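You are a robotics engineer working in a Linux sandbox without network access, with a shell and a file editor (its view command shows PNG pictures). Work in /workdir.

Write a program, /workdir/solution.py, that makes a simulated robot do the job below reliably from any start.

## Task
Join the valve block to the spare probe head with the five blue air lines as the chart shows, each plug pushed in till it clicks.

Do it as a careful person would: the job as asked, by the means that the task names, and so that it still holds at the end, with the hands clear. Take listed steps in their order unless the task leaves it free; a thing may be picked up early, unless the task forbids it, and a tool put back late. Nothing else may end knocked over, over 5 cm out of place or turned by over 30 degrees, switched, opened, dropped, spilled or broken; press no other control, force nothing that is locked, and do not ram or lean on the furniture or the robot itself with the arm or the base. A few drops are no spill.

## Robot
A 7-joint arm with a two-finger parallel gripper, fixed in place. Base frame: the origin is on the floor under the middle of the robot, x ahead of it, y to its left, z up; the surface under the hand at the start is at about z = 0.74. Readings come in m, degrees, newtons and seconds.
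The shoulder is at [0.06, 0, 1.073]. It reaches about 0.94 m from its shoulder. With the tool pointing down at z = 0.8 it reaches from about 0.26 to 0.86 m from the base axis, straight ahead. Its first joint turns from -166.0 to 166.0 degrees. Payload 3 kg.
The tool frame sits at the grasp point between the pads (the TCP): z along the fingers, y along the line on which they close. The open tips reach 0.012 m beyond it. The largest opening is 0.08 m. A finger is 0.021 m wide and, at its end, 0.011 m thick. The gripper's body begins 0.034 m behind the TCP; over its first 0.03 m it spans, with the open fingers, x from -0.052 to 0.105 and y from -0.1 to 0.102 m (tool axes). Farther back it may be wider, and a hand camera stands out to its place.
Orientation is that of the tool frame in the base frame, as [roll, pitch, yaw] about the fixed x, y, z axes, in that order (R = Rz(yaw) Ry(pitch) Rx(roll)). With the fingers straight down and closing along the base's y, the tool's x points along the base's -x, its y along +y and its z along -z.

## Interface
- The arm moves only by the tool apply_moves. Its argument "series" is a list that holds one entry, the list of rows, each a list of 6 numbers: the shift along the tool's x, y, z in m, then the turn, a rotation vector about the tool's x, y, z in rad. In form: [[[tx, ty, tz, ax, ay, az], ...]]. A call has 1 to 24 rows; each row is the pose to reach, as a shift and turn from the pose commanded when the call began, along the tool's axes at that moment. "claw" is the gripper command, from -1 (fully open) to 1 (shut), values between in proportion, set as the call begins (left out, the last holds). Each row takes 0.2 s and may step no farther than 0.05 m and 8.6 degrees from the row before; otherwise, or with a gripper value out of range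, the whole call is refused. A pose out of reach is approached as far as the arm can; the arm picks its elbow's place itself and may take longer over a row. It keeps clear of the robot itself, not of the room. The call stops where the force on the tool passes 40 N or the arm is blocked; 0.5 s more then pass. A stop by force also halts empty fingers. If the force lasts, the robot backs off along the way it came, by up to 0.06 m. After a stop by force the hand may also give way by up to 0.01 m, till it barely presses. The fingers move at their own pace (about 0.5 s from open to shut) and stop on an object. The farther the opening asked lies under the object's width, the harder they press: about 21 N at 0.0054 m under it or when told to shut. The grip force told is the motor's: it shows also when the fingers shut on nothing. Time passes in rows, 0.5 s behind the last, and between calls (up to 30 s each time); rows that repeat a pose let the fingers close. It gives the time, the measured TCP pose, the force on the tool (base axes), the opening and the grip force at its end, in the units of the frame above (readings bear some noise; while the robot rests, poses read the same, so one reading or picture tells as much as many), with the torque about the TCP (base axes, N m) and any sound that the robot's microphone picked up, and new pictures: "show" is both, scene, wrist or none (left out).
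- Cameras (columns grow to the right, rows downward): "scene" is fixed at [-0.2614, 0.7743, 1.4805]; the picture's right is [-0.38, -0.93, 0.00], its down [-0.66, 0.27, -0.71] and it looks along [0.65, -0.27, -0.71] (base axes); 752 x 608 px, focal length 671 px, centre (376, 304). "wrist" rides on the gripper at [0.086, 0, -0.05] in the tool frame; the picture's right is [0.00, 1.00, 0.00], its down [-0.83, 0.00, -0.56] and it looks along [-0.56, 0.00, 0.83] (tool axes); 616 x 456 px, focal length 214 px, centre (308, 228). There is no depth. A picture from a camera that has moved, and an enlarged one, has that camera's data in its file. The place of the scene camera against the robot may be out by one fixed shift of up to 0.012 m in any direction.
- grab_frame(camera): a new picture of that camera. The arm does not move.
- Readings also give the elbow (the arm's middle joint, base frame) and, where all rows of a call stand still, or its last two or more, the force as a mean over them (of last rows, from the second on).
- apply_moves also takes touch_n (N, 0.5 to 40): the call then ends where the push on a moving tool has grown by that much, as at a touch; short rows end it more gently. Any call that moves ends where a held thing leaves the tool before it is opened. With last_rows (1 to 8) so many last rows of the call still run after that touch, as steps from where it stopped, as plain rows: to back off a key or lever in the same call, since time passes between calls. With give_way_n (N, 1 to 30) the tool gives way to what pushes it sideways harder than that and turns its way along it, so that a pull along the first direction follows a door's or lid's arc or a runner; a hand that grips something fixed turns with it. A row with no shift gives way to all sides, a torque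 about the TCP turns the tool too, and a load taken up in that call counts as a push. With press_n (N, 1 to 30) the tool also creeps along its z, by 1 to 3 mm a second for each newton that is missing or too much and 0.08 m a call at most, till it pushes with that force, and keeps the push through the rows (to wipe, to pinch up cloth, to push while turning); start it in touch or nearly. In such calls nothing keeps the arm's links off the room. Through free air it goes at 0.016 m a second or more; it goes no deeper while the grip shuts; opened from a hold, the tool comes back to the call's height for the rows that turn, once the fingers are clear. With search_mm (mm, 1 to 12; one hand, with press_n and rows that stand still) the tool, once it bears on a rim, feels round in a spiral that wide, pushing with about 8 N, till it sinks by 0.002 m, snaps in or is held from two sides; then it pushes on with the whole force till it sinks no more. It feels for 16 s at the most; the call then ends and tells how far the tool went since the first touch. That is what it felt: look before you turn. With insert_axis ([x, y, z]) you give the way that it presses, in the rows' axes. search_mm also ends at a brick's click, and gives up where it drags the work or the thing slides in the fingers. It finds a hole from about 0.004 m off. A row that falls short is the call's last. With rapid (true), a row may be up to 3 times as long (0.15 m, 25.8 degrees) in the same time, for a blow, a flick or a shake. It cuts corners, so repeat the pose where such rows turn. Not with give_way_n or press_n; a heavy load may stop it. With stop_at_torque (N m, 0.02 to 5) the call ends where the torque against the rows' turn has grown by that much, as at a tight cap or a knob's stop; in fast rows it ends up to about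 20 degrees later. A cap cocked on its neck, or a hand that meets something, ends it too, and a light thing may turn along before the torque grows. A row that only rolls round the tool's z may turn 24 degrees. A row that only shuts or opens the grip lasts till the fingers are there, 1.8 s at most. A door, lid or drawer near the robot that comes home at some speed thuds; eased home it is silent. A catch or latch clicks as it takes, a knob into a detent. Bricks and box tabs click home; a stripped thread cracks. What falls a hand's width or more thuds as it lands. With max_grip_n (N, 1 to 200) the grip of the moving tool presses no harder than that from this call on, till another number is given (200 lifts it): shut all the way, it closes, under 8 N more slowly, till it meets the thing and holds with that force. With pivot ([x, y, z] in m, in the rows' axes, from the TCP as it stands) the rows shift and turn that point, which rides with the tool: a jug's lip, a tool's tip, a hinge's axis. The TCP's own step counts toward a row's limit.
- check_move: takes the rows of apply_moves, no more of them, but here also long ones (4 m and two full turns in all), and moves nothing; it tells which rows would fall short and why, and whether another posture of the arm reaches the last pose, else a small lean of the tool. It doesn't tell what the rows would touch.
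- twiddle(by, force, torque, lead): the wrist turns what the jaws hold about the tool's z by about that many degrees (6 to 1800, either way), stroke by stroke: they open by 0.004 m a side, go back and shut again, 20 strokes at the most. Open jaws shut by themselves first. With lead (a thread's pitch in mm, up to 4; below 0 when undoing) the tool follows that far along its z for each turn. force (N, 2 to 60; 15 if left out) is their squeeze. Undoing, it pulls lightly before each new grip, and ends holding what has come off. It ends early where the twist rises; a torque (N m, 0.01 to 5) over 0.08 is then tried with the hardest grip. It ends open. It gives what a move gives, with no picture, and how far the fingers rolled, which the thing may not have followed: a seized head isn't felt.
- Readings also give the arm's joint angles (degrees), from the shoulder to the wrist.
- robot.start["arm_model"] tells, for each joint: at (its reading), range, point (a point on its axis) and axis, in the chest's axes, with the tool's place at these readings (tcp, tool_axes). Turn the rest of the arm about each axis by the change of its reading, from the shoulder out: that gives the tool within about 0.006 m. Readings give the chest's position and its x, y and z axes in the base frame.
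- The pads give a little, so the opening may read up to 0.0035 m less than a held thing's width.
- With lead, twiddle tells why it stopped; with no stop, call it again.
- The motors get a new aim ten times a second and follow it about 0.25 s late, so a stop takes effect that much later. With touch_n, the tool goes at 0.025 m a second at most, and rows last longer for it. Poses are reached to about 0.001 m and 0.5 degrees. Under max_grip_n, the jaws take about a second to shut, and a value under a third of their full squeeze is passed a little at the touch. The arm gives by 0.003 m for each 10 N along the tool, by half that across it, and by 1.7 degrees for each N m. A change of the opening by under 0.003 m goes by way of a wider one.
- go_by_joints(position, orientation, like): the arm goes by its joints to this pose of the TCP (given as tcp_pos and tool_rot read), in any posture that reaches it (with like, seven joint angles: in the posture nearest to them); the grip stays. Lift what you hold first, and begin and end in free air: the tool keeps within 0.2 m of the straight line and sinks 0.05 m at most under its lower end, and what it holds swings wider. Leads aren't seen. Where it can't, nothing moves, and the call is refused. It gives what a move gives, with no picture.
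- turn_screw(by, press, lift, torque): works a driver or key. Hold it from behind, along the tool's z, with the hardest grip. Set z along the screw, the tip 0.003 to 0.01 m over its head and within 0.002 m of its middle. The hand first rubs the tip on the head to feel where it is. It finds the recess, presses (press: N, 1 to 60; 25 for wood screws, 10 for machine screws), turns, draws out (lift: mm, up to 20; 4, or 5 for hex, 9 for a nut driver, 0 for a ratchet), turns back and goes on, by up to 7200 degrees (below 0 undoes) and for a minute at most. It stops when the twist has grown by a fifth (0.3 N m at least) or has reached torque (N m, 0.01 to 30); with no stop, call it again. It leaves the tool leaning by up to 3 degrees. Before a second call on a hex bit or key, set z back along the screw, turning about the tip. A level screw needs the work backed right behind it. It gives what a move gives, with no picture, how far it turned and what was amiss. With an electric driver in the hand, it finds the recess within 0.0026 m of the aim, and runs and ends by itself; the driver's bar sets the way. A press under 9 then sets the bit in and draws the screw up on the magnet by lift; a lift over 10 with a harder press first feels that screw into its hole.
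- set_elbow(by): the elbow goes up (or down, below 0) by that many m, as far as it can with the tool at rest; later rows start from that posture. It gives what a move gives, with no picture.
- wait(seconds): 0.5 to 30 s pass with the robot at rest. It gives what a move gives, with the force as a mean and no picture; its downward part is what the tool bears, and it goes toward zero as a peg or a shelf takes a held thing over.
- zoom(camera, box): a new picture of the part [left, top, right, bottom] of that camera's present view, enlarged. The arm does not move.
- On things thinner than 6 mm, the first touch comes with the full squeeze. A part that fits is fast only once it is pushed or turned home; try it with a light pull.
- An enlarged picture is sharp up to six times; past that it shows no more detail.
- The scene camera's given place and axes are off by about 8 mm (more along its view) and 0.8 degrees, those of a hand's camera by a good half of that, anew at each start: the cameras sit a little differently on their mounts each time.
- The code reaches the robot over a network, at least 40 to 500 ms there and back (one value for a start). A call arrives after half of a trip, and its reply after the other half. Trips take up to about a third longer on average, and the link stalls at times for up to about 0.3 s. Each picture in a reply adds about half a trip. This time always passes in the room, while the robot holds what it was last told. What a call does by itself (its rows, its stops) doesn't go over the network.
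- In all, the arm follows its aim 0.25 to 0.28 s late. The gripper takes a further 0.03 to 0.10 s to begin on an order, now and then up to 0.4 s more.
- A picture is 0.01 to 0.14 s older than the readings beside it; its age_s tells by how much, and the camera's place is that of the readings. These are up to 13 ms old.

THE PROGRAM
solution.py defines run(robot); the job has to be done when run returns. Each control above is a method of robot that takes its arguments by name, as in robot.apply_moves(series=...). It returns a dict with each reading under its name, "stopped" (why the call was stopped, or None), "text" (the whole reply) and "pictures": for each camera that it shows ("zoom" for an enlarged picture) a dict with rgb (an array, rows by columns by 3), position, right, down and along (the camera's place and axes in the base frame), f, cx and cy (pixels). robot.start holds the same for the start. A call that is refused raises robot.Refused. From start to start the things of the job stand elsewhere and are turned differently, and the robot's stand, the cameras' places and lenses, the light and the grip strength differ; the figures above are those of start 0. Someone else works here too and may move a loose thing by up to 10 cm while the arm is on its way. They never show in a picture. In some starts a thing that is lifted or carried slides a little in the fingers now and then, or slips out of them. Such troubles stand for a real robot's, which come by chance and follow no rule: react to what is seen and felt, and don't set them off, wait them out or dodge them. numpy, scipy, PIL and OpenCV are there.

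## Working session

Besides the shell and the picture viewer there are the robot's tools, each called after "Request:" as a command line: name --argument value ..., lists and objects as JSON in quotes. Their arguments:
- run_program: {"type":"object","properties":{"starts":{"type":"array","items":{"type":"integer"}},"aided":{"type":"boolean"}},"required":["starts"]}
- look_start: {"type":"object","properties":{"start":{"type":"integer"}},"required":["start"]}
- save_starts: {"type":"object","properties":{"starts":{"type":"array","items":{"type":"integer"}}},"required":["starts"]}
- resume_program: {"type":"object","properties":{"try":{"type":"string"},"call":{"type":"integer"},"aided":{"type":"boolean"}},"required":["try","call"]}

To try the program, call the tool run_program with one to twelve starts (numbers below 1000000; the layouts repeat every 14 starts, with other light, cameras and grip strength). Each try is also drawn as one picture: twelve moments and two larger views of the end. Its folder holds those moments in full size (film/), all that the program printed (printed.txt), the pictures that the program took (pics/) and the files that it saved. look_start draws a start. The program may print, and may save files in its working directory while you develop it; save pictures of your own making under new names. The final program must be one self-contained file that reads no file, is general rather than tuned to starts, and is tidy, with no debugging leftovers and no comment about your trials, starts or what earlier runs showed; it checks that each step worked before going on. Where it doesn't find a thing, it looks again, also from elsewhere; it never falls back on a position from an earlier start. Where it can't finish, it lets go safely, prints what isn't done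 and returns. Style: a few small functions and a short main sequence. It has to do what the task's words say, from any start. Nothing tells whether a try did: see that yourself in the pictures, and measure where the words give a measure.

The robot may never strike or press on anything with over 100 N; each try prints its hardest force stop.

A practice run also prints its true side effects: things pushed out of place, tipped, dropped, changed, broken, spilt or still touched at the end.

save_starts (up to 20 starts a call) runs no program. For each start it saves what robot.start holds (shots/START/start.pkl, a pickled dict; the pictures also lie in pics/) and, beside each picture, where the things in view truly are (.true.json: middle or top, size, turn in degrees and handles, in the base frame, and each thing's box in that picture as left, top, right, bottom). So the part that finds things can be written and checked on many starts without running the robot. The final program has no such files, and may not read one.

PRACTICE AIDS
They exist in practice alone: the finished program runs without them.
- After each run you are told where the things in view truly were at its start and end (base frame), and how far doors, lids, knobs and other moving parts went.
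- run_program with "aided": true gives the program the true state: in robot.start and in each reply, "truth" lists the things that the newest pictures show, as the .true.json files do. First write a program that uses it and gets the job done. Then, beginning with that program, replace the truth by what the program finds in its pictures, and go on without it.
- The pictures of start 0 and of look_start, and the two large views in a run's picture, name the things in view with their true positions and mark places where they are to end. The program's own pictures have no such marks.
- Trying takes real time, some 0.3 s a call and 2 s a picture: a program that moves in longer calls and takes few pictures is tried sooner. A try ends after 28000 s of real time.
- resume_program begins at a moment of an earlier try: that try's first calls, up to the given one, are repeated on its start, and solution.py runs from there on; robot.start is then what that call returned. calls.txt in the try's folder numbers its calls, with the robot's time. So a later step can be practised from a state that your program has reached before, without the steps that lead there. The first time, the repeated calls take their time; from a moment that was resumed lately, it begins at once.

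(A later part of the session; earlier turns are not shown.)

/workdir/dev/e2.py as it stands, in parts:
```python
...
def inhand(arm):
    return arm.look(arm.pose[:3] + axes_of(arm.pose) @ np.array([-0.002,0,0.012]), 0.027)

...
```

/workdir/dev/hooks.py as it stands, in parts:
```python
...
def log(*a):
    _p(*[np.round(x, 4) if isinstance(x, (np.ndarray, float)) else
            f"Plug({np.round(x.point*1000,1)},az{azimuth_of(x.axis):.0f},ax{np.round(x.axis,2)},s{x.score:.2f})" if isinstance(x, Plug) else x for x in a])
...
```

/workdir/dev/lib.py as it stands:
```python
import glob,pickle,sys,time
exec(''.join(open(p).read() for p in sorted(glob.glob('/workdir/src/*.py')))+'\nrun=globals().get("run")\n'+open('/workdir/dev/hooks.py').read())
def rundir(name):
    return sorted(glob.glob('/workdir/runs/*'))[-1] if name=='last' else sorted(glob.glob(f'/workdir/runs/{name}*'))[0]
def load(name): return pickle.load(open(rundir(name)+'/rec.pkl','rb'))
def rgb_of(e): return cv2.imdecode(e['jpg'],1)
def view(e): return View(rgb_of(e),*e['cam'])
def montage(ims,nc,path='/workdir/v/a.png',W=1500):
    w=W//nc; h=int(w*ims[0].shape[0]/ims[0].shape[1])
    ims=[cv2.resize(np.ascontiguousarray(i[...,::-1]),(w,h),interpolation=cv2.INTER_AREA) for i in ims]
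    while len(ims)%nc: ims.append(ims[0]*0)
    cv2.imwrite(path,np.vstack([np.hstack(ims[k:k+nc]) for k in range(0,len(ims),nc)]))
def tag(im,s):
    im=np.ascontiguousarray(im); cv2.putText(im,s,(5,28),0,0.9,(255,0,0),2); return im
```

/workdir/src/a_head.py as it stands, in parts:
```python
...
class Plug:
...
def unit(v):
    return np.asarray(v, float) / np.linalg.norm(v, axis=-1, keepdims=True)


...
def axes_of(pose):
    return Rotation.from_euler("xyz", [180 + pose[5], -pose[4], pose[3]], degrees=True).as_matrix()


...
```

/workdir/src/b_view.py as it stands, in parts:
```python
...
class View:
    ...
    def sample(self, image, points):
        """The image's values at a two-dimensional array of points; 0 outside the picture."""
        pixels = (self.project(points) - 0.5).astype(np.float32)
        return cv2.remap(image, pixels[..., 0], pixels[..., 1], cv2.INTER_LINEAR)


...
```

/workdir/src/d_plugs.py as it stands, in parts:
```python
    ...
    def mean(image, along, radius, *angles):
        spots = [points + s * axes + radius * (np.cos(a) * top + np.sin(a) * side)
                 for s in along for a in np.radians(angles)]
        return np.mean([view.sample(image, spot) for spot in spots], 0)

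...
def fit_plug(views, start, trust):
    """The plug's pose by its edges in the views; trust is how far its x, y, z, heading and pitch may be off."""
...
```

View /workdir/v/a.png

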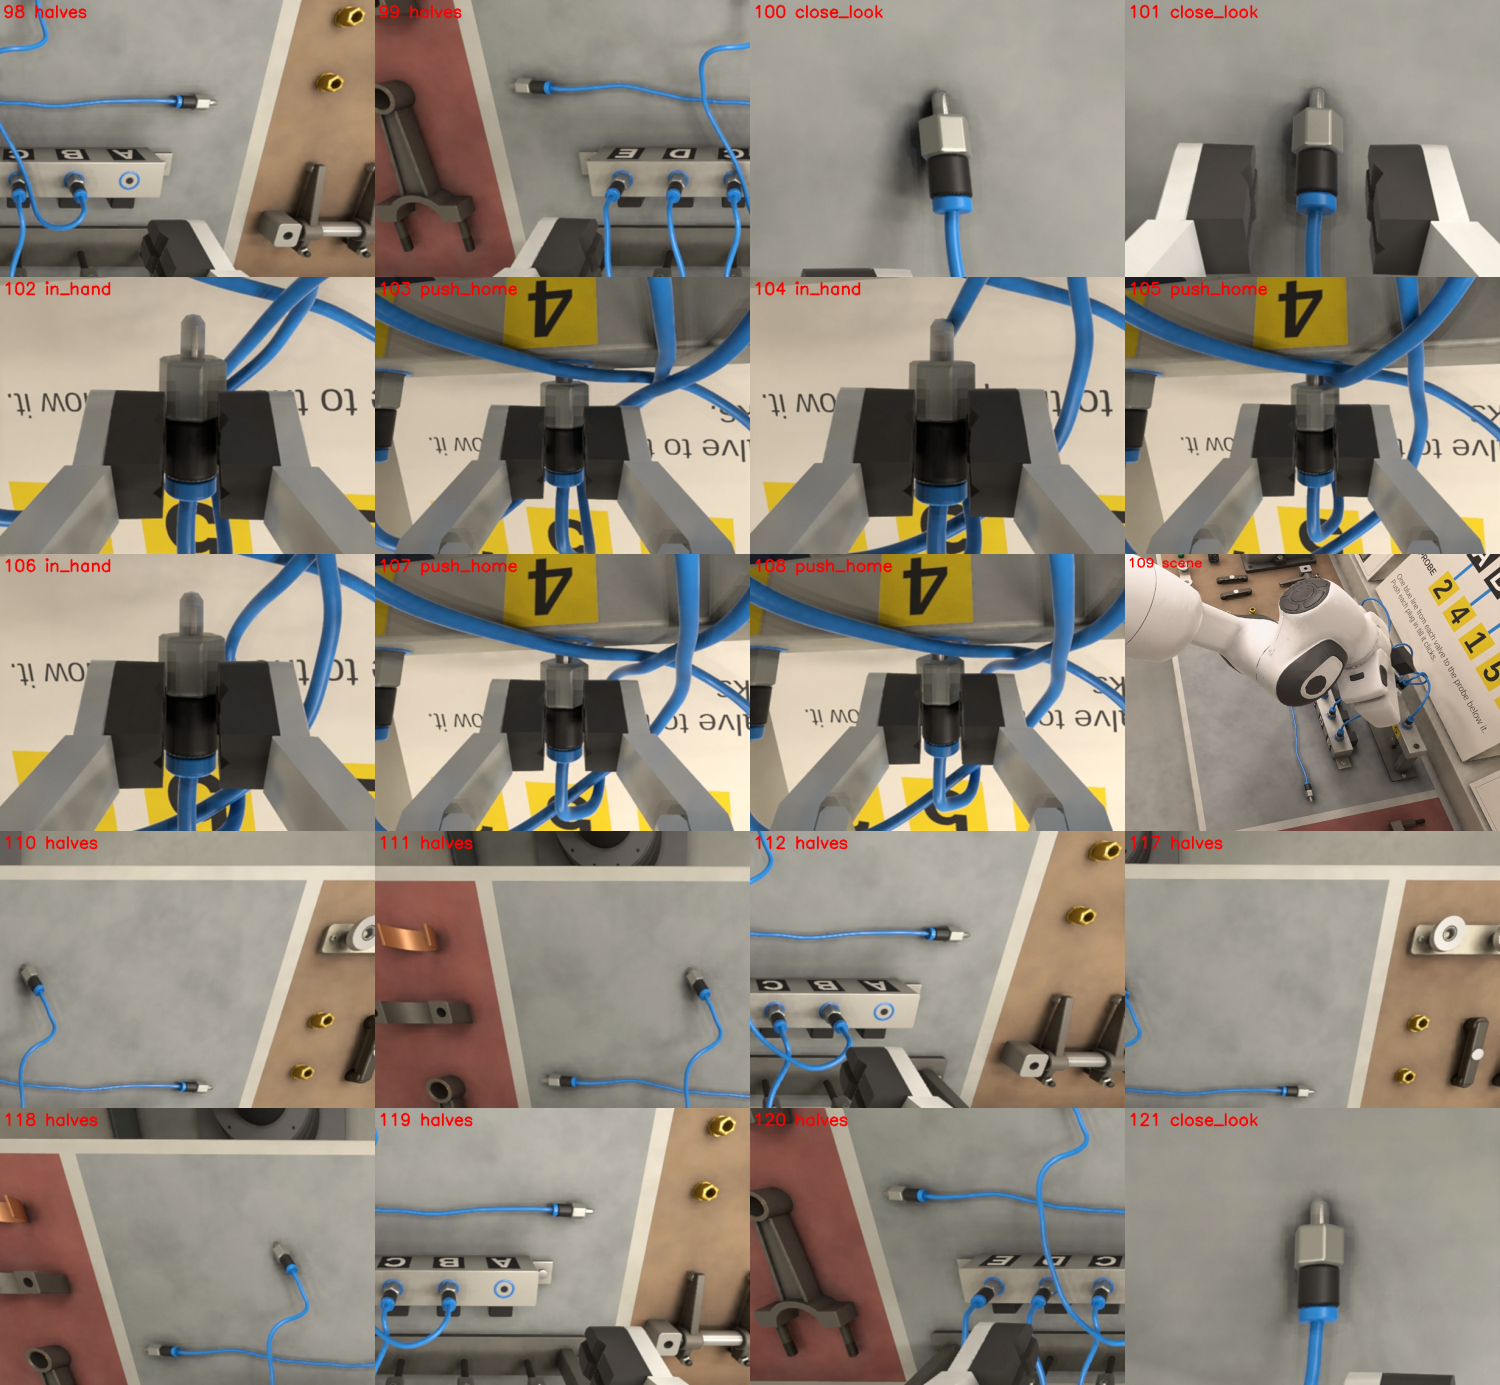

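```bash
cd /workdir && cat > /tmp/t43.py <<'E'
exec(open('/workdir/dev/lib.py').read())
ims=[]
for s in sys.argv[1:]:
    R=load(s)
    for i,e in enumerate(R):
        if e['label']!='push_home': continue
        im=rgb_of(e); h,w=im.shape[:2]
        ims.append(tag(cv2.resize(im[int(h*.2):int(h*.6),int(w*.3):int(w*.7)],(400,300),interpolation=cv2.INTER_CUBIC),f"{s[-2:]} {i}"))
montage(ims,6); print(len(ims))
E
python /tmp/t43.py 035_start67 035_start69 035_start60 035_start63; sed -n '555,568p;575,587p;595,611p' runs/035_start67/log.txt | cut -c1-100
```

```text
21
  [869 creep] [ 61.7  86.4 149.7] [-105  -35    0] miss 1.6 0.1 F [ 0.  -0.2  0.3] gap 10.6 q [96, 4
  [870 creep] [ 62.5  86.1 147.9] [-105  -35    0] miss 1.2 0.1 F [ 0.1 -0.6 -0.1] gap 10.6 q [96, 4
  [872 creep] [ 61.4  86.2 144.8] [-105  -35    0] miss 1.1 0.1 F [ 0.2  0.  -0.1] gap 10.6 q [96, 4
  [873 push_home] [ 61.7  85.  141.7] [-105  -35    0] miss 0.4 0.1 F [ 0.1 -0.3 -0.2] gap 10.6 q [9
  [875 push_home] [ 61.9  85.3 140.9] [-105  -35    0] miss 2.2 0.2 F [0.3 0.5 3. ] gap 10.6 q [96, 
  [876 push_home] [ 62.1  85.7 139.3] [-105  -36    0] miss 3.7 0.4 F [0.2 1.3 6.2] gap 10.6 q [96, 
  [878 push_home] [ 62.1  85.7 138.5] [-105  -36    0] miss 5.8 0.5 F [1.1 0.5 9. ] gap 10.6 q [96, 
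  [879 push_home] [ 62.   86.6 137.9] [-105  -36    0] miss 8.3 0.7 F [ 1.3  0.2 12.6] gap 10.6 q [9
  [881 push_home] [ 61.9  86.6 137.5] [-105  -36    0] miss 10.9 0.9 F [ 2.   1.1 15.3] gap 10.6 q [
wiggle
  <pic 103 push_home>
  [885 push_home] [ 61.7  85.2 135.8] [-105  -36    0] miss 9.1 0.8 F [ 1.1 -0.1 14. ] gap 10.7 q [9
push 1.0 0.3 -8.1 14.0 False
  [887 insert] [ 61.9  84.7 153.9] [-105  -35    0] miss 0.7 0.1 F [ 0.8  0.4 -1.1] gap 10.6 q [96, 
  [899 creep] [ 60.4  85.6 149.5] [-105  -35    0] miss 0.4 0.1 F [ 0.2 -0.1  0. ] gap 10.6 q [95, 4
  [900 creep] [ 61.9  86.6 145.8] [-105  -35    0] miss 0.7 0.1 F [-0.6 -0.4 -0.1] gap 10.6 q [95, 4
  [902 creep] [ 61.9  86.4 145. ] [-105  -35    0] miss 0.6 0.1 F [-0.1  0.2 -0.2] gap 10.6 q [95, 4
  [904 push_home] [ 62.1  87.  141.6] [-105  -35    0] miss 1.0 0.1 F [ 0.3 -0.1  0.3] gap 10.6 q [9
  [905 push_home] [ 61.9  86.4 139.7] [-105  -35    0] miss 1.1 0.1 F [-0.1 -1.6  2.6] gap 10.6 q [9
  [907 push_home] [ 62.1  86.1 138.7] [-105  -35    0] miss 3.1 0.2 F [ 0.4 -1.   5. ] gap 10.6 q [9
  [908 push_home] [ 62.1  86.1 138.2] [-105  -36    0] miss 5.6 0.3 F [ 0.3 -1.6  8.6] gap 10.6 q [9
  [910 push_home] [ 61.9  87.2 137.6] [-105  -36    0] miss 8.1 0.5 F [ 2.2 -2.1 12.9] gap 10.7 q [9
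  [911 push_home] [ 62.   87.8 136.9] [-106  -36    0] miss 10.4 0.7 F [ 2.  -1.7 16.7] gap 10.7 q [
wiggle
  <pic 105 push_home>
  [915 push_home] [ 61.7  88.  136.1] [-105  -36    0] miss 9.6 0.6 F [ 2.1 -4.5 15.6] gap 10.6 q [9
push -1.7 -0.4 -6.8 15.6 False
  [927 creep] [ 61.4  86.1 148.7] [-105  -35    0] miss 1.3 0.1 F [-0.   0.1  0.2] gap 10.6 q [95, 4
  [929 creep] [ 61.3  86.1 146.5] [-105  -35    0] miss 1.2 0.1 F [-0.1  0.1  0. ] gap 10.6 q [95, 4
  [930 creep] [ 62.1  85.9 143.1] [-105  -35    0] miss 0.2 0.1 F [ 0.  -0.   0.1] gap 10.6 q [95, 4
  [932 push_home] [ 61.6  84.7 140.4] [-105  -35    0] miss 1.2 0.1 F [-0.1 -0.3  0.4] gap 10.6 q [9
  [933 push_home] [ 61.7  85.4 138.9] [-105  -35    0] miss 1.7 0.1 F [-1.  -1.2  3. ] gap 10.6 q [9
  [935 push_home] [ 62.3  86.3 138. ] [-105  -36    0] miss 3.8 0.3 F [-1.  -0.6  6.9] gap 10.6 q [9
  [936 push_home] [ 62.4  86.8 137.7] [-105  -35    0] miss 6.6 0.3 F [-0.6 -1.9  9.3] gap 10.6 q [9
  [938 push_home] [ 62.4  87.6 136.9] [-105  -36    0] miss 8.9 0.5 F [ 1.5 -0.8 12.8] gap 10.7 q [9
  [939 push_home] [ 62.5  88.  136.4] [-105  -36   -1] miss 11.4 0.8 F [ 0.9 -0.7 18.7] gap 10.7 q [
wiggle
  <pic 107 push_home>
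  [943 push_home] [ 62.2  88.2 134.9] [-105  -36   -1] miss 10.0 0.8 F [ 1.2 -1.1 17.6] gap 10.5 q [
  [945 push_home] [ 62.1  88.3 134.7] [-105  -36   -1] miss 12.7 1.0 F [ 1.5 -2.6 22.3] gap 10.5 q [
wiggle
  <pic 108 push_home>
  [949 push_home] [ 62.1  88.5 134.1] [-105  -36   -1] miss 12.2 0.9 F [ 1.  -2.2 19.2] gap 10.9 q [
push -2.3 -0.2 -9.0 19.2 False
```

View /workdir/v/a.png

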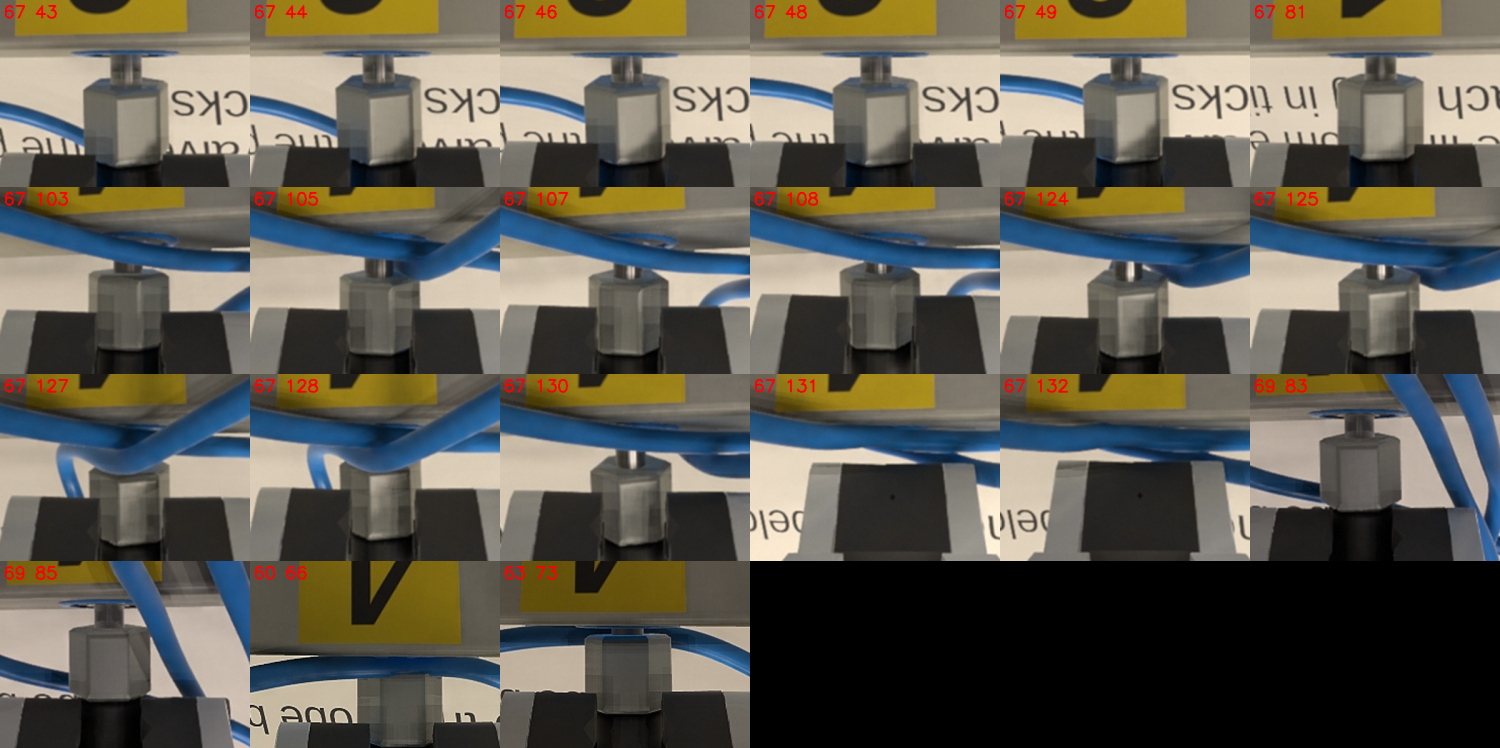

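```bash
cd /workdir && cat src/d_plugs.py; sed -n 1,60p src/b_view.py
```

```text
# ---------------------------------------------------------------- plugs

def plug_likeness(view, points, axes):
    """For each of the points and each of the axes, how well a plug there explains the picture."""
    blue, dark = view.blue, view.dark
    points, axes = points[:, None], axes[None]
    side = unit(np.cross(axes, view.place - points))
    top = np.cross(side, axes)

    def mean(image, along, radius, *angles):
        spots = [points + s * axes + radius * (np.cos(a) * top + np.sin(a) * side)
                 for s in along for a in np.radians(angles)]
        return np.mean([view.sample(image, spot) for spot in spots], 0)

    collet = np.minimum(mean(blue, [-0.007], 0.0055, -45, -25), mean(blue, [-0.007], 0.0055, 25, 45))
    sleeve = np.prod([np.max([mean(dark, [-0.003, 0.0, 0.003], 0.006, way * angle) for angle in (15, 35, 55)], 0)
                      for way in (-1, 1)], 0)
    nut = 1 - mean(np.maximum(blue, dark), [0.011, 0.015], 0.007, -25, 0, 25)
    hose = mean(blue, [-0.016, -0.020], 0.001, -90, 90)
    beside = 1 - mean(dark, [-0.007, 0.001], 0.0105, -90, 90)
    return collet * sleeve * (0.3 + 0.7 * nut) * (0.5 + 0.5 * hose) * (0.5 + 0.5 * beside)


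def spot_plugs(view, centre, half_width, half_depth):
    """The plugs that lie about level in this area, likeliest first."""
    grid = patch(centre, X, Y, half_width, half_depth, 0.001)
    near = ndimage.maximum_filter(cv2.blur(view.sample(view.blue, grid), (3, 3)), 21) > 0.5
    points = grid[near & (cv2.blur(view.sample(view.dark, grid), (5, 5)) > 0.5)][:30000]
    if len(points) == 0:
        return []
    axes = level(np.arange(0.0, 360, 10))
    likeness = np.vstack([plug_likeness(view, part, axes) for part in np.array_split(points, 1 + len(points) // 3000)])
    plugs = []
    for k in np.argsort(-likeness.max(1)):
        if likeness[k].max() < 0.15:
            break
        if all(np.linalg.norm(points[k] - plug.point) > 0.010 for plug in plugs):
            plugs.append(Plug(points[k], axes[likeness[k].argmax()], likeness[k].max()))
    return plugs


def outline(plug, view):
    """For each piece of the plug's outline, a few points on it and its outward direction."""
    _, along, radius, angles, way = (np.array(column) for column in zip(*OUTLINE))
    along, angles = np.linspace(*along.T, 7).T, np.radians(np.linspace(*angles.T, 7).T)
    eye = view.place - plug.point
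    side = unit(np.cross(plug.axis, eye))
    facing = np.where((way < 0) & (eye @ plug.axis < along[:, 0]), -radius, radius)
    local = np.dstack([along, radius[:, None] * np.sin(angles), facing[:, None] * np.cos(angles)])
    outward = np.where(way[:, None], way[:, None] * plug.axis, np.sign(angles[:, :1]) * side)
    return plug.point + local @ [plug.axis, side, np.cross(side, plug.axis)], outward


def nearest_edges(view, plug, reach):
    """For each piece of the outline, the pixel of the edge found within reach, its normal and its strength."""
    pieces, outward = outline(plug, view)
    offsets = np.arange(-reach - 0.0008, reach + 0.0008, 0.00004)
    found = []
    for (kind, *_), points, way in zip(OUTLINE, pieces, outward):
        colour = view.sample(view.rgb, points[:, None] + offsets[:, None] * way).mean(0) / view.light
        slope = ndimage.gaussian_filter1d(colour, 4, axis=0, order=1, mode="nearest") * 10
        edge = {"blue": slope[:, 0] - slope[:, 2], "dark": 1.5 * slope[:, 0], "metal": np.abs(slope[:, 0])}[kind]
        peaks = np.where(edge == ndimage.maximum_filter1d(edge, 5), edge, 0)
        k = np.argmax(np.sqrt(np.maximum(peaks, 0)) * np.exp(-(offsets / reach) ** 2 / 2))
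        here, beside = (view.project(points + (offsets[k] + more) * way).mean(0) for more in (0, 0.001))
        found.append([*here, *(beside - here) / np.sum((beside - here) ** 2), np.clip(peaks[k] / 0.12, 0, 1)])
    return np.array(found)


def fit_plug(views, start, trust):
    """The plug's pose by its edges in the views; trust is how far its x, y, z, heading and pitch may be off."""
    side = unit(np.cross(start.axis, Z))
    tilts = np.array([side, np.cross(side, start.axis)])

    def posed(q):
        return Plug(start.point + q[:3], unit(start.axis + q[3:] @ tilts))

    def gaps(q):
        middles = np.vstack([view.project(outline(posed(q), view)[0]).mean(1) for view in views])
        return np.sum((middles - edges[:, :2]) * edges[:, 2:4], 1)

    q = np.zeros(5)
    for reach in (0.003, 0.0015, 0.0008, 0.0004):
        edges = np.vstack([nearest_edges(view, posed(q), reach) for view in views])
        q = least_squares(lambda q: np.r_[edges[:, 4] * gaps(q) / (200 * reach), q / trust * 0.0004 / reach],
                          q, loss="cauchy", x_scale=[1e-3] * 3 + [0.05] * 2, max_nfev=12).x
    plug = posed(q)
    plug.score = np.mean(edges[:, 4] * (np.abs(gaps(q)) < 0.3))
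    plug.gaps = gaps(q), edges[:, 4]  # dev
    return plug


# ---------------------------------------------------------------- pictures

class View:
    """A picture and its camera; axes holds the rows right, down and along."""

    def __init__(self, rgb, place, axes, focal, centre):
        self.rgb, self.place, self.axes, self.focal, self.centre = rgb, place, axes, focal, centre
        colour = rgb.astype(np.float32)
        tint = (colour[..., 2] - colour[..., 0]) / (colour[..., 2] + colour[..., 0] + 20)
        self.tint = tint - np.float32(np.median(np.append(tint[np.abs(tint) < 0.22], 0)))
        self.light = np.percentile(colour.max(2), 60)
        blue = np.clip((self.tint - 0.12) / 0.24, 0, 1)
        dark = np.clip((0.62 - colour.max(2) / self.light) / 0.2, 0, 1) * (1 - blue)
        self.blue, self.dark = (cv2.GaussianBlur(image.astype(np.float32), (0, 0), 0.6) for image in (blue, dark))

    def project(self, points):
        local = (points - self.place) @ self.axes.T
        return self.centre + self.focal * local[..., :2] / np.maximum(local[..., 2:], 1e-3)

    def on_level(self, pixels, height):
        rays = (pixels - self.centre) / self.focal @ self.axes[:2] + self.axes[2]
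        return self.place + rays * (height - self.place[2]) / np.minimum(rays[..., 2:], -1e-3)

    def sample(self, image, points):
        """The image's values at a two-dimensional array of points; 0 outside the picture."""
        pixels = (self.project(points) - 0.5).astype(np.float32)
        return cv2.remap(image, pixels[..., 0], pixels[..., 1], cv2.INTER_LINEAR)


def patch(centre, across, up, half_width, half_height, step):
    """A grid of points in a plane, as rows from the top."""
    a = np.arange(-round(half_width / step), round(half_width / step) + 1) * step
    b = np.arange(round(half_height / step), -round(half_height / step) - 1, -1) * step
    return centre + a[None, :, None] * across + b[:, None, None] * up


def remounted(place, axes, mount):
    """A camera's place and axes after a shift and turn along its own axes."""
    return place + mount[:3] @ axes, Rotation.from_rotvec(mount[3:]).as_matrix() @ axes


# ---------------------------------------------------------------- the fixture

def ring_response(tint, step):
    """High where a level picture shows a blue ring with no blue in or around it."""
    def around(radius):
        shifts = level(np.arange(0.0, 360, 30))[:, :2] * radius / step
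        return np.stack([cv2.warpAffine(tint, np.c_[np.eye(2), s], tint.shape[::-1]) for s in shifts])
    on = around(RING_RADIUS)
    return np.minimum(np.sort(on - around(0.013), 0)[2:8].mean(0), np.sort(on, 0)[3] - cv2.blur(tint, (3, 3)))


def port_row_guesses(peaks, ports):
    """Origins and x axes under which two of the peaks are ports of this row."""
    pitch = ports[1, 0] - ports[0, 0]
    for a in peaks:
        for b in peaks:
            n = round(np.linalg.norm(b - a) / pitch)
            if 2 <= n <= 4 and abs(np.linalg.norm(b - a) - n * pitch) < 0.006:
                axes = turn(Z, azimuth_of(b - a))
```

```bash
cd /workdir && cat > /tmp/t44.py <<'E'
exec(open('/workdir/dev/lib.py').read())
import re
data=[]
for d in sorted(glob.glob('runs/025_*')+glob.glob('runs/032_*')+glob.glob('runs/035_*')):
    L=open(d+'/log.txt').read().splitlines(); R=pickle.load(open(d+'/rec.pkl','rb'))
    for i,l in enumerate(L):
        m=re.match(r'  <pic (\d+) in_hand',l)
        if not m or not L[i+1].startswith('held') or not L[i+2].startswith('trial'): continue
        h=re.match(r'held \(along (\S+) up (\S+) y \S+ pitch (\S+) s \S+\) slide (\S+) (\S+)',L[i+1]); al,up,pi,sl,lk=map(float,h.groups())
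        tr=tuple(map(float,L[i+2].split()[1:3]))
        w=0
        for k in L[i+3:]:
            if k.startswith('wiggle'): w+=1
            if k.startswith('push'): p=k.split(); break
        e=R[int(m.group(1))]
        data.append(dict(run=d[5:],pic=int(m.group(1)),e=e,along=al,up=up,pitch=pi,slide=sl,like=lk,trial=tr,w=w,depth=float(p[3]),off=float(p[1]),ok=p[5]=='True'))
pickle.dump(data,open('/tmp/inhand.pkl','wb')); print(len(data))
sel=[x for x in data if x['run']=='035_start67' and x['pic'] in (39,42,102,123)]+[x for x in data if x['ok'] and x['w']==0 and x['trial']==(0,0)][::30]
ims=[]
for x in sel[:12]:
    im=rgb_of(x['e']); h,w=im.shape[:2]
    ims.append(tag(cv2.resize(im[int(h*.3):int(h*.95),int(w*.3):int(w*.7)],(400,480),interpolation=cv2.INTER_CUBIC),f"{x['run'][-2:]} {x['pic']} {x['ok']}"))
montage(ims,6); print(im.shape)
E
python /tmp/t44.py
```

```text
371
(456, 616, 3)
```

View /workdir/v/a.png

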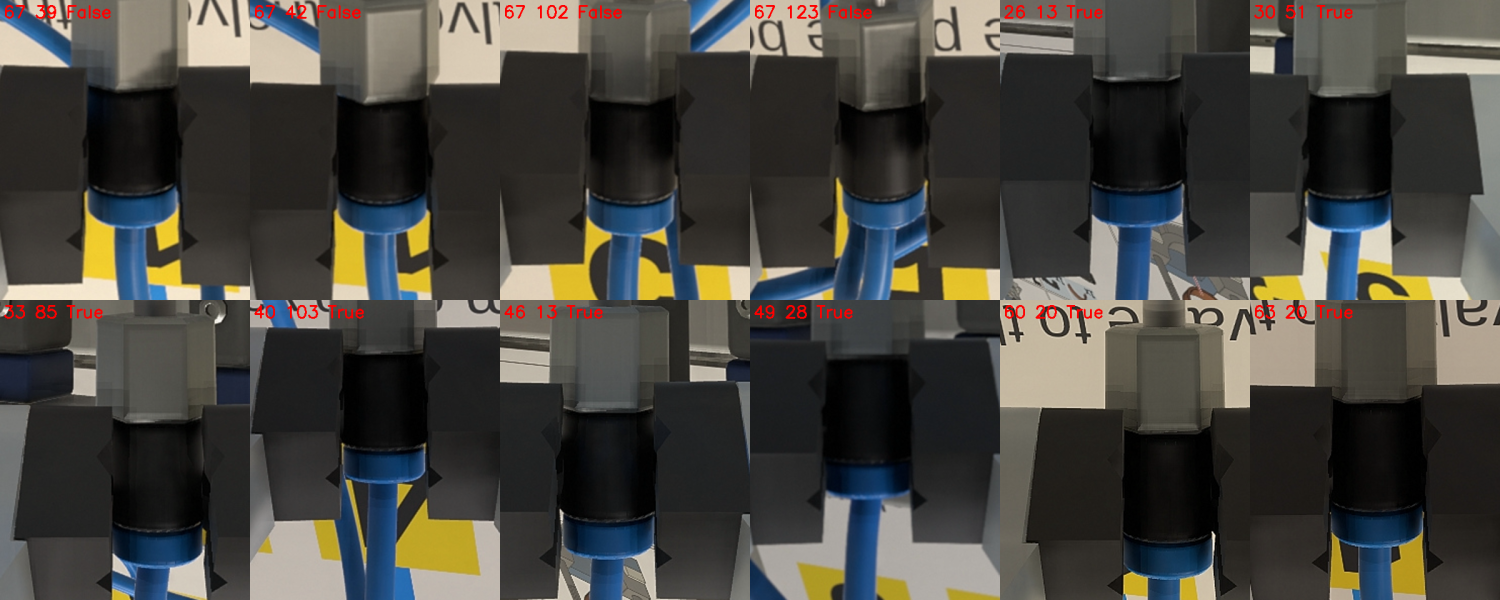

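```bash
cd /workdir && cat > /tmp/t45.py <<'E'
exec(open('/workdir/dev/lib.py').read())
data=pickle.load(open('/tmp/inhand.pkl','rb'))
def held_of(x):
    al,up=(x['along']+x['slide'])/1000,x['up']/1000
    p=np.radians(45+x['pitch'])
    return Plug(np.array([al+up,0,al-up])*0.7071,np.array([np.sin(p),0,np.cos(p)]))
def measure(view,point,axis,lim=55):
    side=unit(np.cross(axis,view.place-point)); top=np.cross(side,axis)
    a=np.radians(np.linspace(-lim,lim,45)); s=np.arange(-0.0075,-0.0025,0.00003)
    pts=point+0.0059*(np.cos(a)[:,None,None]*top+np.sin(a)[:,None,None]*side)+s[None,:,None]*axis
    c=view.sample(view.rgb.astype(np.float32),pts); b=c[...,2]-c[...,0]
    g=-ndimage.gaussian_filter1d(b,5,axis=1,order=1,mode='nearest')
    g=np.maximum(g,0)
    e=s[g.argmax(1)]; w=np.minimum(g.max(1)/np.median(g.max(1)),1)
    A=np.c_[np.ones_like(a),0.0059*np.cos(a),0.0059*np.sin(a)]
    r=least_squares(lambda q:w*(A@q-e)/0.00006,[np.median(e),0,0],loss='cauchy',x_scale=[1e-3,.1,.1])
    return -np.degrees(np.arctan(r.x[1])),np.mean(np.abs(r.fun)<1.5),r.x[0]+0.005
for x in data:
    e=x['e']; h=held_of(x); ax=axes_of(e['pose'])
    x['m']=measure(view(e),e['pose'][:3]+ax@h.point,ax@h.axis)
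pickle.dump(data,open('/tmp/inhand2.pkl','wb'))
good=[x for x in data if x['ok'] and x['w']==0 and x['trial']==(0,0)]
m=np.array([x['m'] for x in good]); print(len(good),np.percentile(m[:,0],[1,5,25,50,75,95,99]).round(1),np.percentile(m[:,1],[1,5,25,50]).round(2))
for x in data:
    if not(x['ok'] and x['w']==0 and x['trial']==(0,0)) and not x['run'].startswith('032'):
        print(x['run'],x['pic'],'p',x['pitch'],x['trial'],'w',x['w'],x['depth'],x['ok'],'| tilt %.1f q %.2f'%x['m'][:2])
E
python /tmp/t45.py
```

```text
285 [-5.  -1.9  1.2  2.7  5.   8.8 12.6] [0.59 0.71 0.84 0.91]
025_start26 80 p 0.1 (0.0, 0.0) w 2 -8.7 True | tilt -6.6 q 0.84
025_start28 85 p 0.1 (0.0, 0.0) w 0 -1.6 False | tilt 1.9 q 0.89
025_start28 86 p 0.1 (-2.8, 0.0) w 0 -1.5 False | tilt 2.3 q 0.82
025_start28 87 p 0.1 (2.8, 0.0) w 0 -10.3 True | tilt 1.6 q 0.80
025_start29 20 p -0.2 (0.0, 0.0) w 0 -0.5 False | tilt 7.2 q 0.89
025_start29 21 p -0.2 (-2.8, 0.0) w 0 -9.4 True | tilt 10.1 q 0.98
025_start30 35 p 0.0 (0.0, 0.0) w 0 -0.4 False | tilt 6.1 q 0.98
025_start30 36 p 0.0 (-2.8, 0.0) w 0 -8.2 True | tilt 6.7 q 0.96
025_start32 20 p -0.3 (0.0, 0.0) w 0 -0.2 False | tilt 7.3 q 0.91
025_start32 21 p -0.3 (-2.8, 0.0) w 0 -9.0 True | tilt 2.9 q 0.87
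025_start32 87 p -0.0 (0.0, 0.0) w 2 -8.5 True | tilt -2.7 q 0.96
035_start59 43 p 0.1 (0.0, 0.0) w 0 -1.6 False | tilt 10.5 q 0.93
035_start59 44 p 0.1 (-2.8, 0.0) w 0 -10.2 True | tilt 10.0 q 0.89
035_start60 65 p -0.1 (0.0, 0.0) w 1 -8.7 False | tilt 4.0 q 0.98
035_start63 50 p -0.1 (0.0, 0.0) w 0 -1.2 False | tilt 7.6 q 0.89
035_start63 51 p -0.1 (-2.8, 0.0) w 0 -9.6 True | tilt 6.4 q 1.00
035_start63 72 p -0.1 (0.0, 0.0) w 1 -8.7 False | tilt 3.3 q 0.89
035_start67 39 p -0.0 (0.0, 0.0) w 0 -1.0 False | tilt 11.6 q 1.00
035_start67 40 p -0.0 (-2.8, 0.0) w 0 -2.0 False | tilt 9.4 q 1.00
035_start67 41 p -0.0 (2.8, 0.0) w 0 -1.5 False | tilt 13.7 q 0.98
035_start67 42 p -0.0 (-5.5, -0.7) w 2 -8.1 False | tilt 14.4 q 0.96
035_start67 45 p -0.0 (-5.5, -0.7) w 1 -8.1 False | tilt 11.3 q 1.00
035_start67 47 p -0.0 (-5.5, -0.7) w 2 -10.7 True | tilt 14.1 q 1.00
035_start67 79 p 0.1 (0.0, 0.0) w 0 -1.8 False | tilt 5.2 q 0.91
035_start67 80 p 0.1 (-2.8, 0.0) w 1 -11.0 True | tilt 8.2 q 0.91
035_start67 102 p -9.9 (0.0, 0.0) w 1 -8.1 False | tilt 21.9 q 0.98
035_start67 104 p -9.9 (0.0, 0.0) w 1 -6.8 False | tilt 14.7 q 0.93
035_start67 106 p -9.9 (0.0, 0.0) w 2 -9.0 False | tilt 20.8 q 1.00
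035_start67 123 p -5.5 (0.0, 0.0) w 2 -9.0 False | tilt 27.3 q 0.89
035_start67 126 p -5.5 (0.0, 0.0) w 2 -9.0 False | tilt 22.2 q 0.89
035_start67 129 p -5.5 (0.0, 0.0) w 3 -11.0 False | tilt 17.5 q 0.82
035_start69 48 p 0.1 (0.0, 0.0) w 0 -0.9 False | tilt 8.6 q 1.00
035_start69 49 p 0.1 (-2.8, 0.0) w 0 -9.5 True | tilt 7.8 q 0.98
035_start69 79 p -0.4 (0.0, 0.0) w 0 -1.1 False | tilt 20.5 q 0.76
035_start69 80 p -0.4 (-2.8, 0.0) w 0 -1.1 False | tilt 8.7 q 0.91
035_start69 81 p -0.4 (2.8, 0.0) w 0 -1.0 False | tilt 12.1 q 0.80
035_start69 82 p -0.4 (-5.5, -0.7) w 1 -8.1 False | tilt 9.6 q 0.78
035_start69 84 p -0.4 (-5.5, -0.7) w 1 -9.2 True | tilt 11.6 q 0.89
```

```bash
cd /workdir && grep -n "^close" runs/035_start67/log.txt | sed 's/  */ /g; s/Plug//g' | sed -n '/^54[0-9]/,/^66[0-9]/p' | cut -c1-400; cat > /tmp/t46.py <<'E'
exec(open('/workdir/dev/lib.py').read())
R=load('035_start67')
ims=[]
for i in (100,101,114,115,121,122):
    im=rgb_of(R[i]); h,w=im.shape[:2]
    ims.append(tag(cv2.resize(im[int(h*.2):int(h*.9),int(w*.3):int(w*.7)],(400,520),interpolation=cv2.INTER_CUBIC),f"{i} {R[i]['label']}"))
    print(i,R[i]['pose'].round(3),view(R[i]).place.round(3))
montage(ims,6)
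E
python /tmp/t46.py; sed -n 660,673p runs/035_start67/log.txt | cut -c1-110
```

```text
544:close ([ -14. -161. 6.3],az-70,ax[ 0.34 -0.94 0. ],s0.88) ([ -12. -163. 6.3],az-80,ax[ 0.17 -0.98 0. ],s0.80) ([ -11.7 -163. 12.7],az-80,ax[ 0.17 -0.98 0. ],s1.00) ([ -12.8 -160.6 13.2],az-80,ax[ 0.16 -0.89 -0.42],s0.89) ([ -12.5 -160.9 14.2],az-81,ax[ 0.15 -0.91 -0.39],s0.86)
637:close ([ 32. -165. 6.3],az-70,ax[ 0.34 -0.94 0. ],s1.00) ([ 29. -167. 6.3],az-60,ax[ 0.5 -0.87 0. ],s0.96) ([ 30. -168.8 16.8],az-60,ax[ 0.5 -0.87 0. ],s1.00) ([ 28.5 -167.1 16.2],az-59,ax[ 0.46 -0.76 -0.46],s0.80) ([ 28.4 -167.2 16.6],az-60,ax[ 0.44 -0.77 -0.47],s0.80)
665:close ([ 30. -161. 6.3],az-60,ax[ 0.5 -0.87 0. ],s1.00) ([ 29. -163. 6.3],az-50,ax[ 0.64 -0.77 0. ],s0.94) ([ 29.3 -163.6 12.4],az-50,ax[ 0.64 -0.77 0. ],s1.00) ([ 27.8 -163.7 12.8],az-54,ax[ 0.55 -0.76 -0.35],s0.89) ([ 27.7 -163.6 12.8],az-54,ax[ 0.55 -0.75 -0.35],s0.90)
100 [  0.054  -0.152   0.126 -79.91   29.8    -0.2  ] [ 0.063 -0.198  0.212]
101 [ -0.011  -0.162   0.065 -79.91   45.      0.   ] [-0.006 -0.184  0.161]
114 [ -0.029  -0.202   0.126 -60.11   30.2     0.2  ] [-0.006 -0.242  0.212]
115 [  0.029  -0.171   0.066 -59.81   44.8    -0.1  ] [ 0.041 -0.191  0.161]
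121 [ -0.024  -0.198   0.126 -59.91   30.     -0.1  ] [-0.001 -0.239  0.212]
122 [  0.032  -0.165   0.066 -60.11   45.      0.3  ] [ 0.044 -0.184  0.161]
choose Plug([  32.  -167.     6.3],az-60,ax[ 0.5  -0.87  0.  ],s0.99) direct 4.7492
  [1018 close_look] [ -24.4 -198.5  125.5] [-60  30   0] miss 1.9 0.1 F [ 0.6 -0.6  0.7] gap 21.9 q [91, 31, -
  <pic 121 close_look>
  [1020 close_look] [  32.3 -164.8   65.9] [-60  45   0] miss 1.7 0.3 F [-0.1  0.2 -0.3] gap 21.9 q [85, 47, -
  <pic 122 close_look>
close Plug([  30.  -161.     6.3],az-60,ax[ 0.5  -0.87  0.  ],s1.00) Plug([  29.  -163.     6.3],az-50,ax[ 0.6
  [1023 pick_up] [  29.1 -164.7   44.5] [-54  30   0] miss 1.7 0.2 F [ 0.   0.  -0.4] gap 21.9 q [87, 40, -12,
  [1024 creep] [  27.7 -165.5   38.2] [-54  30   0] miss 1.3 0.3 F [ 0.2  0.2 -0.3] gap 21.9 q [87, 40, -12, 1
  [1027 pick_up] [  28.6 -164.3   20.8] [-54  30   0] miss 1.0 0.2 F [-0.2  0.2  0.8] gap 21.9 q [86, 43, -12,
  [1029 pick_up] [  27.7 -164.2   22.3] [-54  30   0] miss 1.4 0.1 F [-1.3 -0.3  2.3] gap 10.6 q [86, 42, -12,
  [1031 draw] [  27.8 -163.8   52.2] [-54  30   0] miss 1.0 0.2 F [-0.6 -0.4  0.5] gap 10.7 q [87, 39, -13, 10
  [1036 plug_probe] [ 48.8  38.3 203.3] [-105  -40    0] miss 0.9 0.2 F [ 0.2  0.4 -0.2] gap 10.7 q [109, 37, 
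  [1038 insert] [ 61.7  84.4 156.7] [-105  -39    0] miss 1.9 0.2 F [-0.1  0.5 -0.2] gap 10.7 q [98, 46, -38, 
  <pic 123 in_hand>
```

View /workdir/v/a.png

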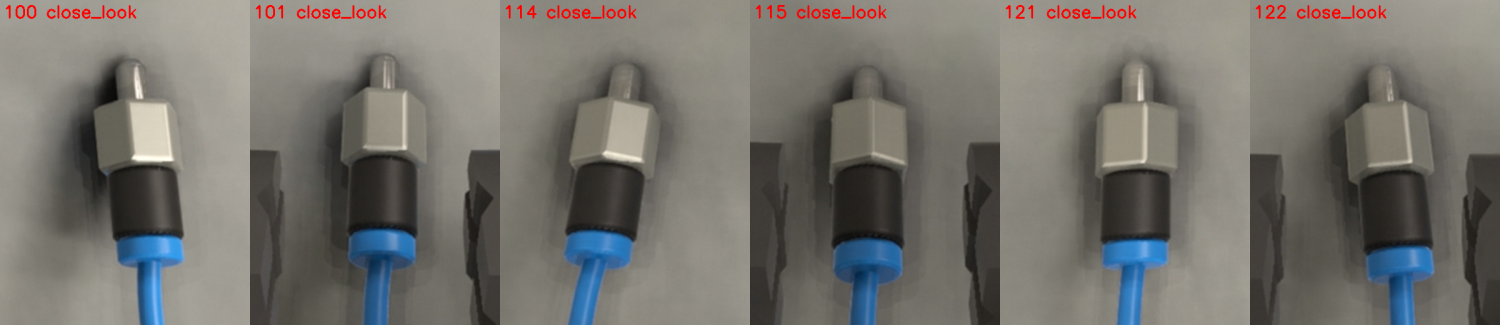

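```bash
cd /workdir && cat > /tmp/t47.py <<'E'
exec(open('/workdir/dev/lib.py').read())
data=pickle.load(open('/tmp/inhand2.pkl','rb'))
def held_of(x):
    al,up=(x['along']+x['slide'])/1000,x['up']/1000
    p=np.radians(45+x['pitch'])
    return Plug(np.array([al+up,0,al-up])*0.7071,np.array([np.sin(p),0,np.cos(p)]))
sides=[("blue", s, 0.0055, (a, a), 0) for a in (-87, 87) for s in ((-0.0082,-0.0072),(-0.0072,-0.0062))]
front=[("blue", (-0.005, -0.005), 0.0059, (a - 6, a + 6), 1) for a in range(-60,61,12)]
rear=[("blue", (-0.0089, -0.0089), 0.0055, (a - 7, a + 7), -1) for a in (-66,-52,-38,38,52,66)]
sets=dict(sf=sides+front,sfr=sides+front+rear)
from multiprocessing import Pool
def one(k):
    x=data[k]; e=x['e']; h=held_of(x); ax=axes_of(e['pose']); v=view(e); out={}
    for n,o in sets.items():
        globals()['OUTLINE']=o
        p=fit_plug([v],Plug(e['pose'][:3]+ax@h.point,ax@h.axis),np.array([0.006,0.006,0.006,0.3,0.3]))
        pt=(p.point-e['pose'][:3])@ax; a=p.axis@ax
        out[n]=((pt[0]+pt[2])*707-x['along']-x['slide'],(pt[0]-pt[2])*707-x['up'],pt[1]*1000,np.degrees(np.arctan2(a[0],a[2]))-45-x['pitch'],np.degrees(a[1]),p.score)
        out[n+'g']=p.gaps
    return out
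with Pool(8) as P: res=P.map(one,range(len(data)))
pickle.dump(res,open('/tmp/res47.pkl','wb'))
isgood=lambda x:x['ok'] and x['w']==0 and x['trial']==(0,0)
for n in sets:
    m=np.array([r[n] for x,r in zip(data,res) if isgood(x)]); print(n,'along up y pitch yaw score'); print(np.percentile(m,[1,5,25,50,75,95,99],axis=0).round(2))
    print(np.median([r[n+'g'][0] for x,r in zip(data,res) if isgood(x)],0).round(2))
for x,r in zip(data,res):
    if not isgood(x) and not x['run'].startswith('032'):
        print(x['run'][-2:],x['pic'],x['trial'],'w',x['w'],x['ok'],'|',*['up %.1f p %.1f s %.2f |'%(r[n][1],r[n][3],r[n][5]) for n in sets])
E
nproc; python /tmp/t47.py
```

```text
2
sf along up y pitch yaw score
[[ -8.41 -31.89  -1.61 -21.22  -6.79   0.52]
 [ -6.69 -24.54  -0.68  -4.65  -1.9    0.65]
 [ -1.37  -3.14  -0.2    1.31  -0.62   0.81]
 [ -0.82  -1.76   0.02   3.12  -0.08   0.92]
 [ -0.41  -0.67   0.24   5.07   0.46   0.99]
 [  0.2    0.87   0.66   8.57   1.92   1.  ]
 [  0.6    3.25   1.22  10.71   4.61   1.  ]]
[ 0.    0.    0.    0.   -0.02  0.01  0.02 -0.   -0.01 -0.01 -0.    0.01  0.03 -0.   -0.02]
sfr along up y pitch yaw score
[[ -9.66 -31.83  -1.68 -17.33 -11.1    0.5 ]
 [ -4.09 -11.9   -0.82  -4.91  -2.87   0.59]
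 [ -1.11  -3.25  -0.29   4.76  -1.17   0.81]
 [ -0.65  -1.9   -0.02   6.59  -0.4    0.92]
 [ -0.25  -0.63   0.17   8.06   0.31   0.98]
 [  0.28   0.96   0.65  10.76   2.96   1.  ]
 [  0.88   3.27   1.61  14.44  10.94   1.  ]]
[-0.02 -0.02 -0.01 -0.02  0.06  0.09  0.04 -0.01 -0.03 -0.03 -0.02  0.04  0.1   0.13  0.15 -0.02  0.    0.06  0.07  0.02  0.01]
26 80 (0.0, 0.0) w 2 True | up -1.8 p 0.1 s 0.77 | up -2.1 p 1.8 s 0.74 |
28 85 (0.0, 0.0) w 0 False | up -28.2 p -2.9 s 0.89 | up -28.4 p -5.2 s 0.77 |
28 86 (-2.8, 0.0) w 0 False | up -27.9 p -3.5 s 0.94 | up -28.3 p -9.4 s 0.81 |
28 87 (2.8, 0.0) w 0 True | up -28.4 p -3.1 s 0.96 | up -29.1 p -9.7 s 0.88 |
29 20 (0.0, 0.0) w 0 False | up -1.1 p 7.3 s 0.79 | up -0.6 p 10.7 s 0.82 |
29 21 (-2.8, 0.0) w 0 True | up -0.8 p 7.7 s 0.81 | up -0.8 p 10.5 s 0.85 |
30 35 (0.0, 0.0) w 0 False | up -1.2 p 6.0 s 0.97 | up -0.2 p 11.5 s 0.99 |
30 36 (-2.8, 0.0) w 0 True | up -0.8 p 5.8 s 1.00 | up -0.4 p 11.0 s 1.00 |
32 20 (0.0, 0.0) w 0 False | up 1.3 p 9.4 s 0.92 | up 0.9 p 11.3 s 0.94 |
32 21 (-2.8, 0.0) w 0 True | up 0.8 p 7.9 s 0.89 | up 0.6 p 10.3 s 0.87 |
32 87 (0.0, 0.0) w 2 True | up -24.6 p -6.8 s 0.69 | up -13.3 p -7.1 s 0.68 |
59 43 (0.0, 0.0) w 0 False | up 1.0 p 8.3 s 0.96 | up 1.1 p 11.1 s 0.97 |
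59 44 (-2.8, 0.0) w 0 True | up 0.6 p 10.5 s 0.95 | up 0.1 p 10.6 s 0.97 |
60 65 (0.0, 0.0) w 1 False | up -3.7 p 3.5 s 0.93 | up -6.4 p -10.1 s 0.63 |
63 50 (0.0, 0.0) w 0 False | up -1.5 p 4.2 s 0.91 | up -2.2 p 10.0 s 0.91 |
63 51 (-2.8, 0.0) w 0 True | up -1.6 p 5.2 s 0.97 | up -1.9 p 10.0 s 0.97 |
63 72 (0.0, 0.0) w 1 False | up -1.3 p 5.2 s 0.84 | up -1.8 p 6.3 s 0.88 |
67 39 (0.0, 0.0) w 0 False | up -1.2 p 11.7 s 0.93 | up -2.0 p 13.1 s 0.95 |
67 40 (-2.8, 0.0) w 0 False | up -2.4 p 8.6 s 0.86 | up -2.7 p 14.8 s 0.86 |
67 41 (2.8, 0.0) w 0 False | up -1.8 p 12.8 s 0.86 | up -2.0 p 16.1 s 0.87 |
67 42 (-5.5, -0.7) w 2 False | up -1.7 p 14.5 s 0.89 | up -2.5 p 17.9 s 0.89 |
67 45 (-5.5, -0.7) w 1 False | up -0.5 p 11.5 s 0.96 | up -0.8 p 13.4 s 0.96 |
67 47 (-5.5, -0.7) w 2 True | up -0.4 p 14.4 s 0.95 | up -0.4 p 15.4 s 0.96 |
67 79 (0.0, 0.0) w 0 False | up -2.9 p 5.4 s 0.93 | up -2.2 p 11.5 s 0.93 |
67 80 (-2.8, 0.0) w 1 True | up -3.2 p 6.2 s 0.96 | up -2.7 p 11.7 s 0.91 |
67 102 (0.0, 0.0) w 1 False | up -1.2 p 23.5 s 0.92 | up -8.7 p 20.3 s 0.97 |
67 104 (0.0, 0.0) w 1 False | up -8.2 p 13.0 s 0.99 | up -8.2 p 13.5 s 0.99 |
67 106 (0.0, 0.0) w 2 False | up -8.3 p 18.1 s 0.98 | up -8.3 p 18.8 s 0.99 |
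67 123 (0.0, 0.0) w 2 False | up -6.8 p 26.6 s 0.97 | up -7.1 p 26.0 s 0.92 |
67 126 (0.0, 0.0) w 2 False | up -8.4 p 21.3 s 0.96 | up -8.3 p 21.0 s 0.96 |
67 129 (0.0, 0.0) w 3 False | up -3.5 p -1.9 s 0.73 | up -7.7 p 17.6 s 0.81 |
69 48 (0.0, 0.0) w 0 False | up -0.9 p 8.6 s 0.91 | up -1.5 p 10.6 s 0.93 |
69 49 (-2.8, 0.0) w 0 True | up 0.3 p 9.1 s 0.90 | up -0.1 p 10.7 s 0.92 |
69 79 (0.0, 0.0) w 0 False | up -13.0 p 12.7 s 0.54 | up -6.8 p 13.4 s 0.62 |
69 80 (-2.8, 0.0) w 0 False | up -17.3 p 3.3 s 0.62 | up -12.5 p 11.5 s 0.59 |
69 81 (2.8, 0.0) w 0 False | up 5.6 p 9.9 s 0.56 | up -15.7 p 14.6 s 0.50 |
69 82 (-5.5, -0.7) w 1 False | up 5.1 p 7.3 s 0.54 | up -13.6 p 8.9 s 0.56 |
69 84 (-5.5, -0.7) w 1 True | up 4.7 p 13.8 s 0.50 | up -14.1 p 4.0 s 0.55 |
```

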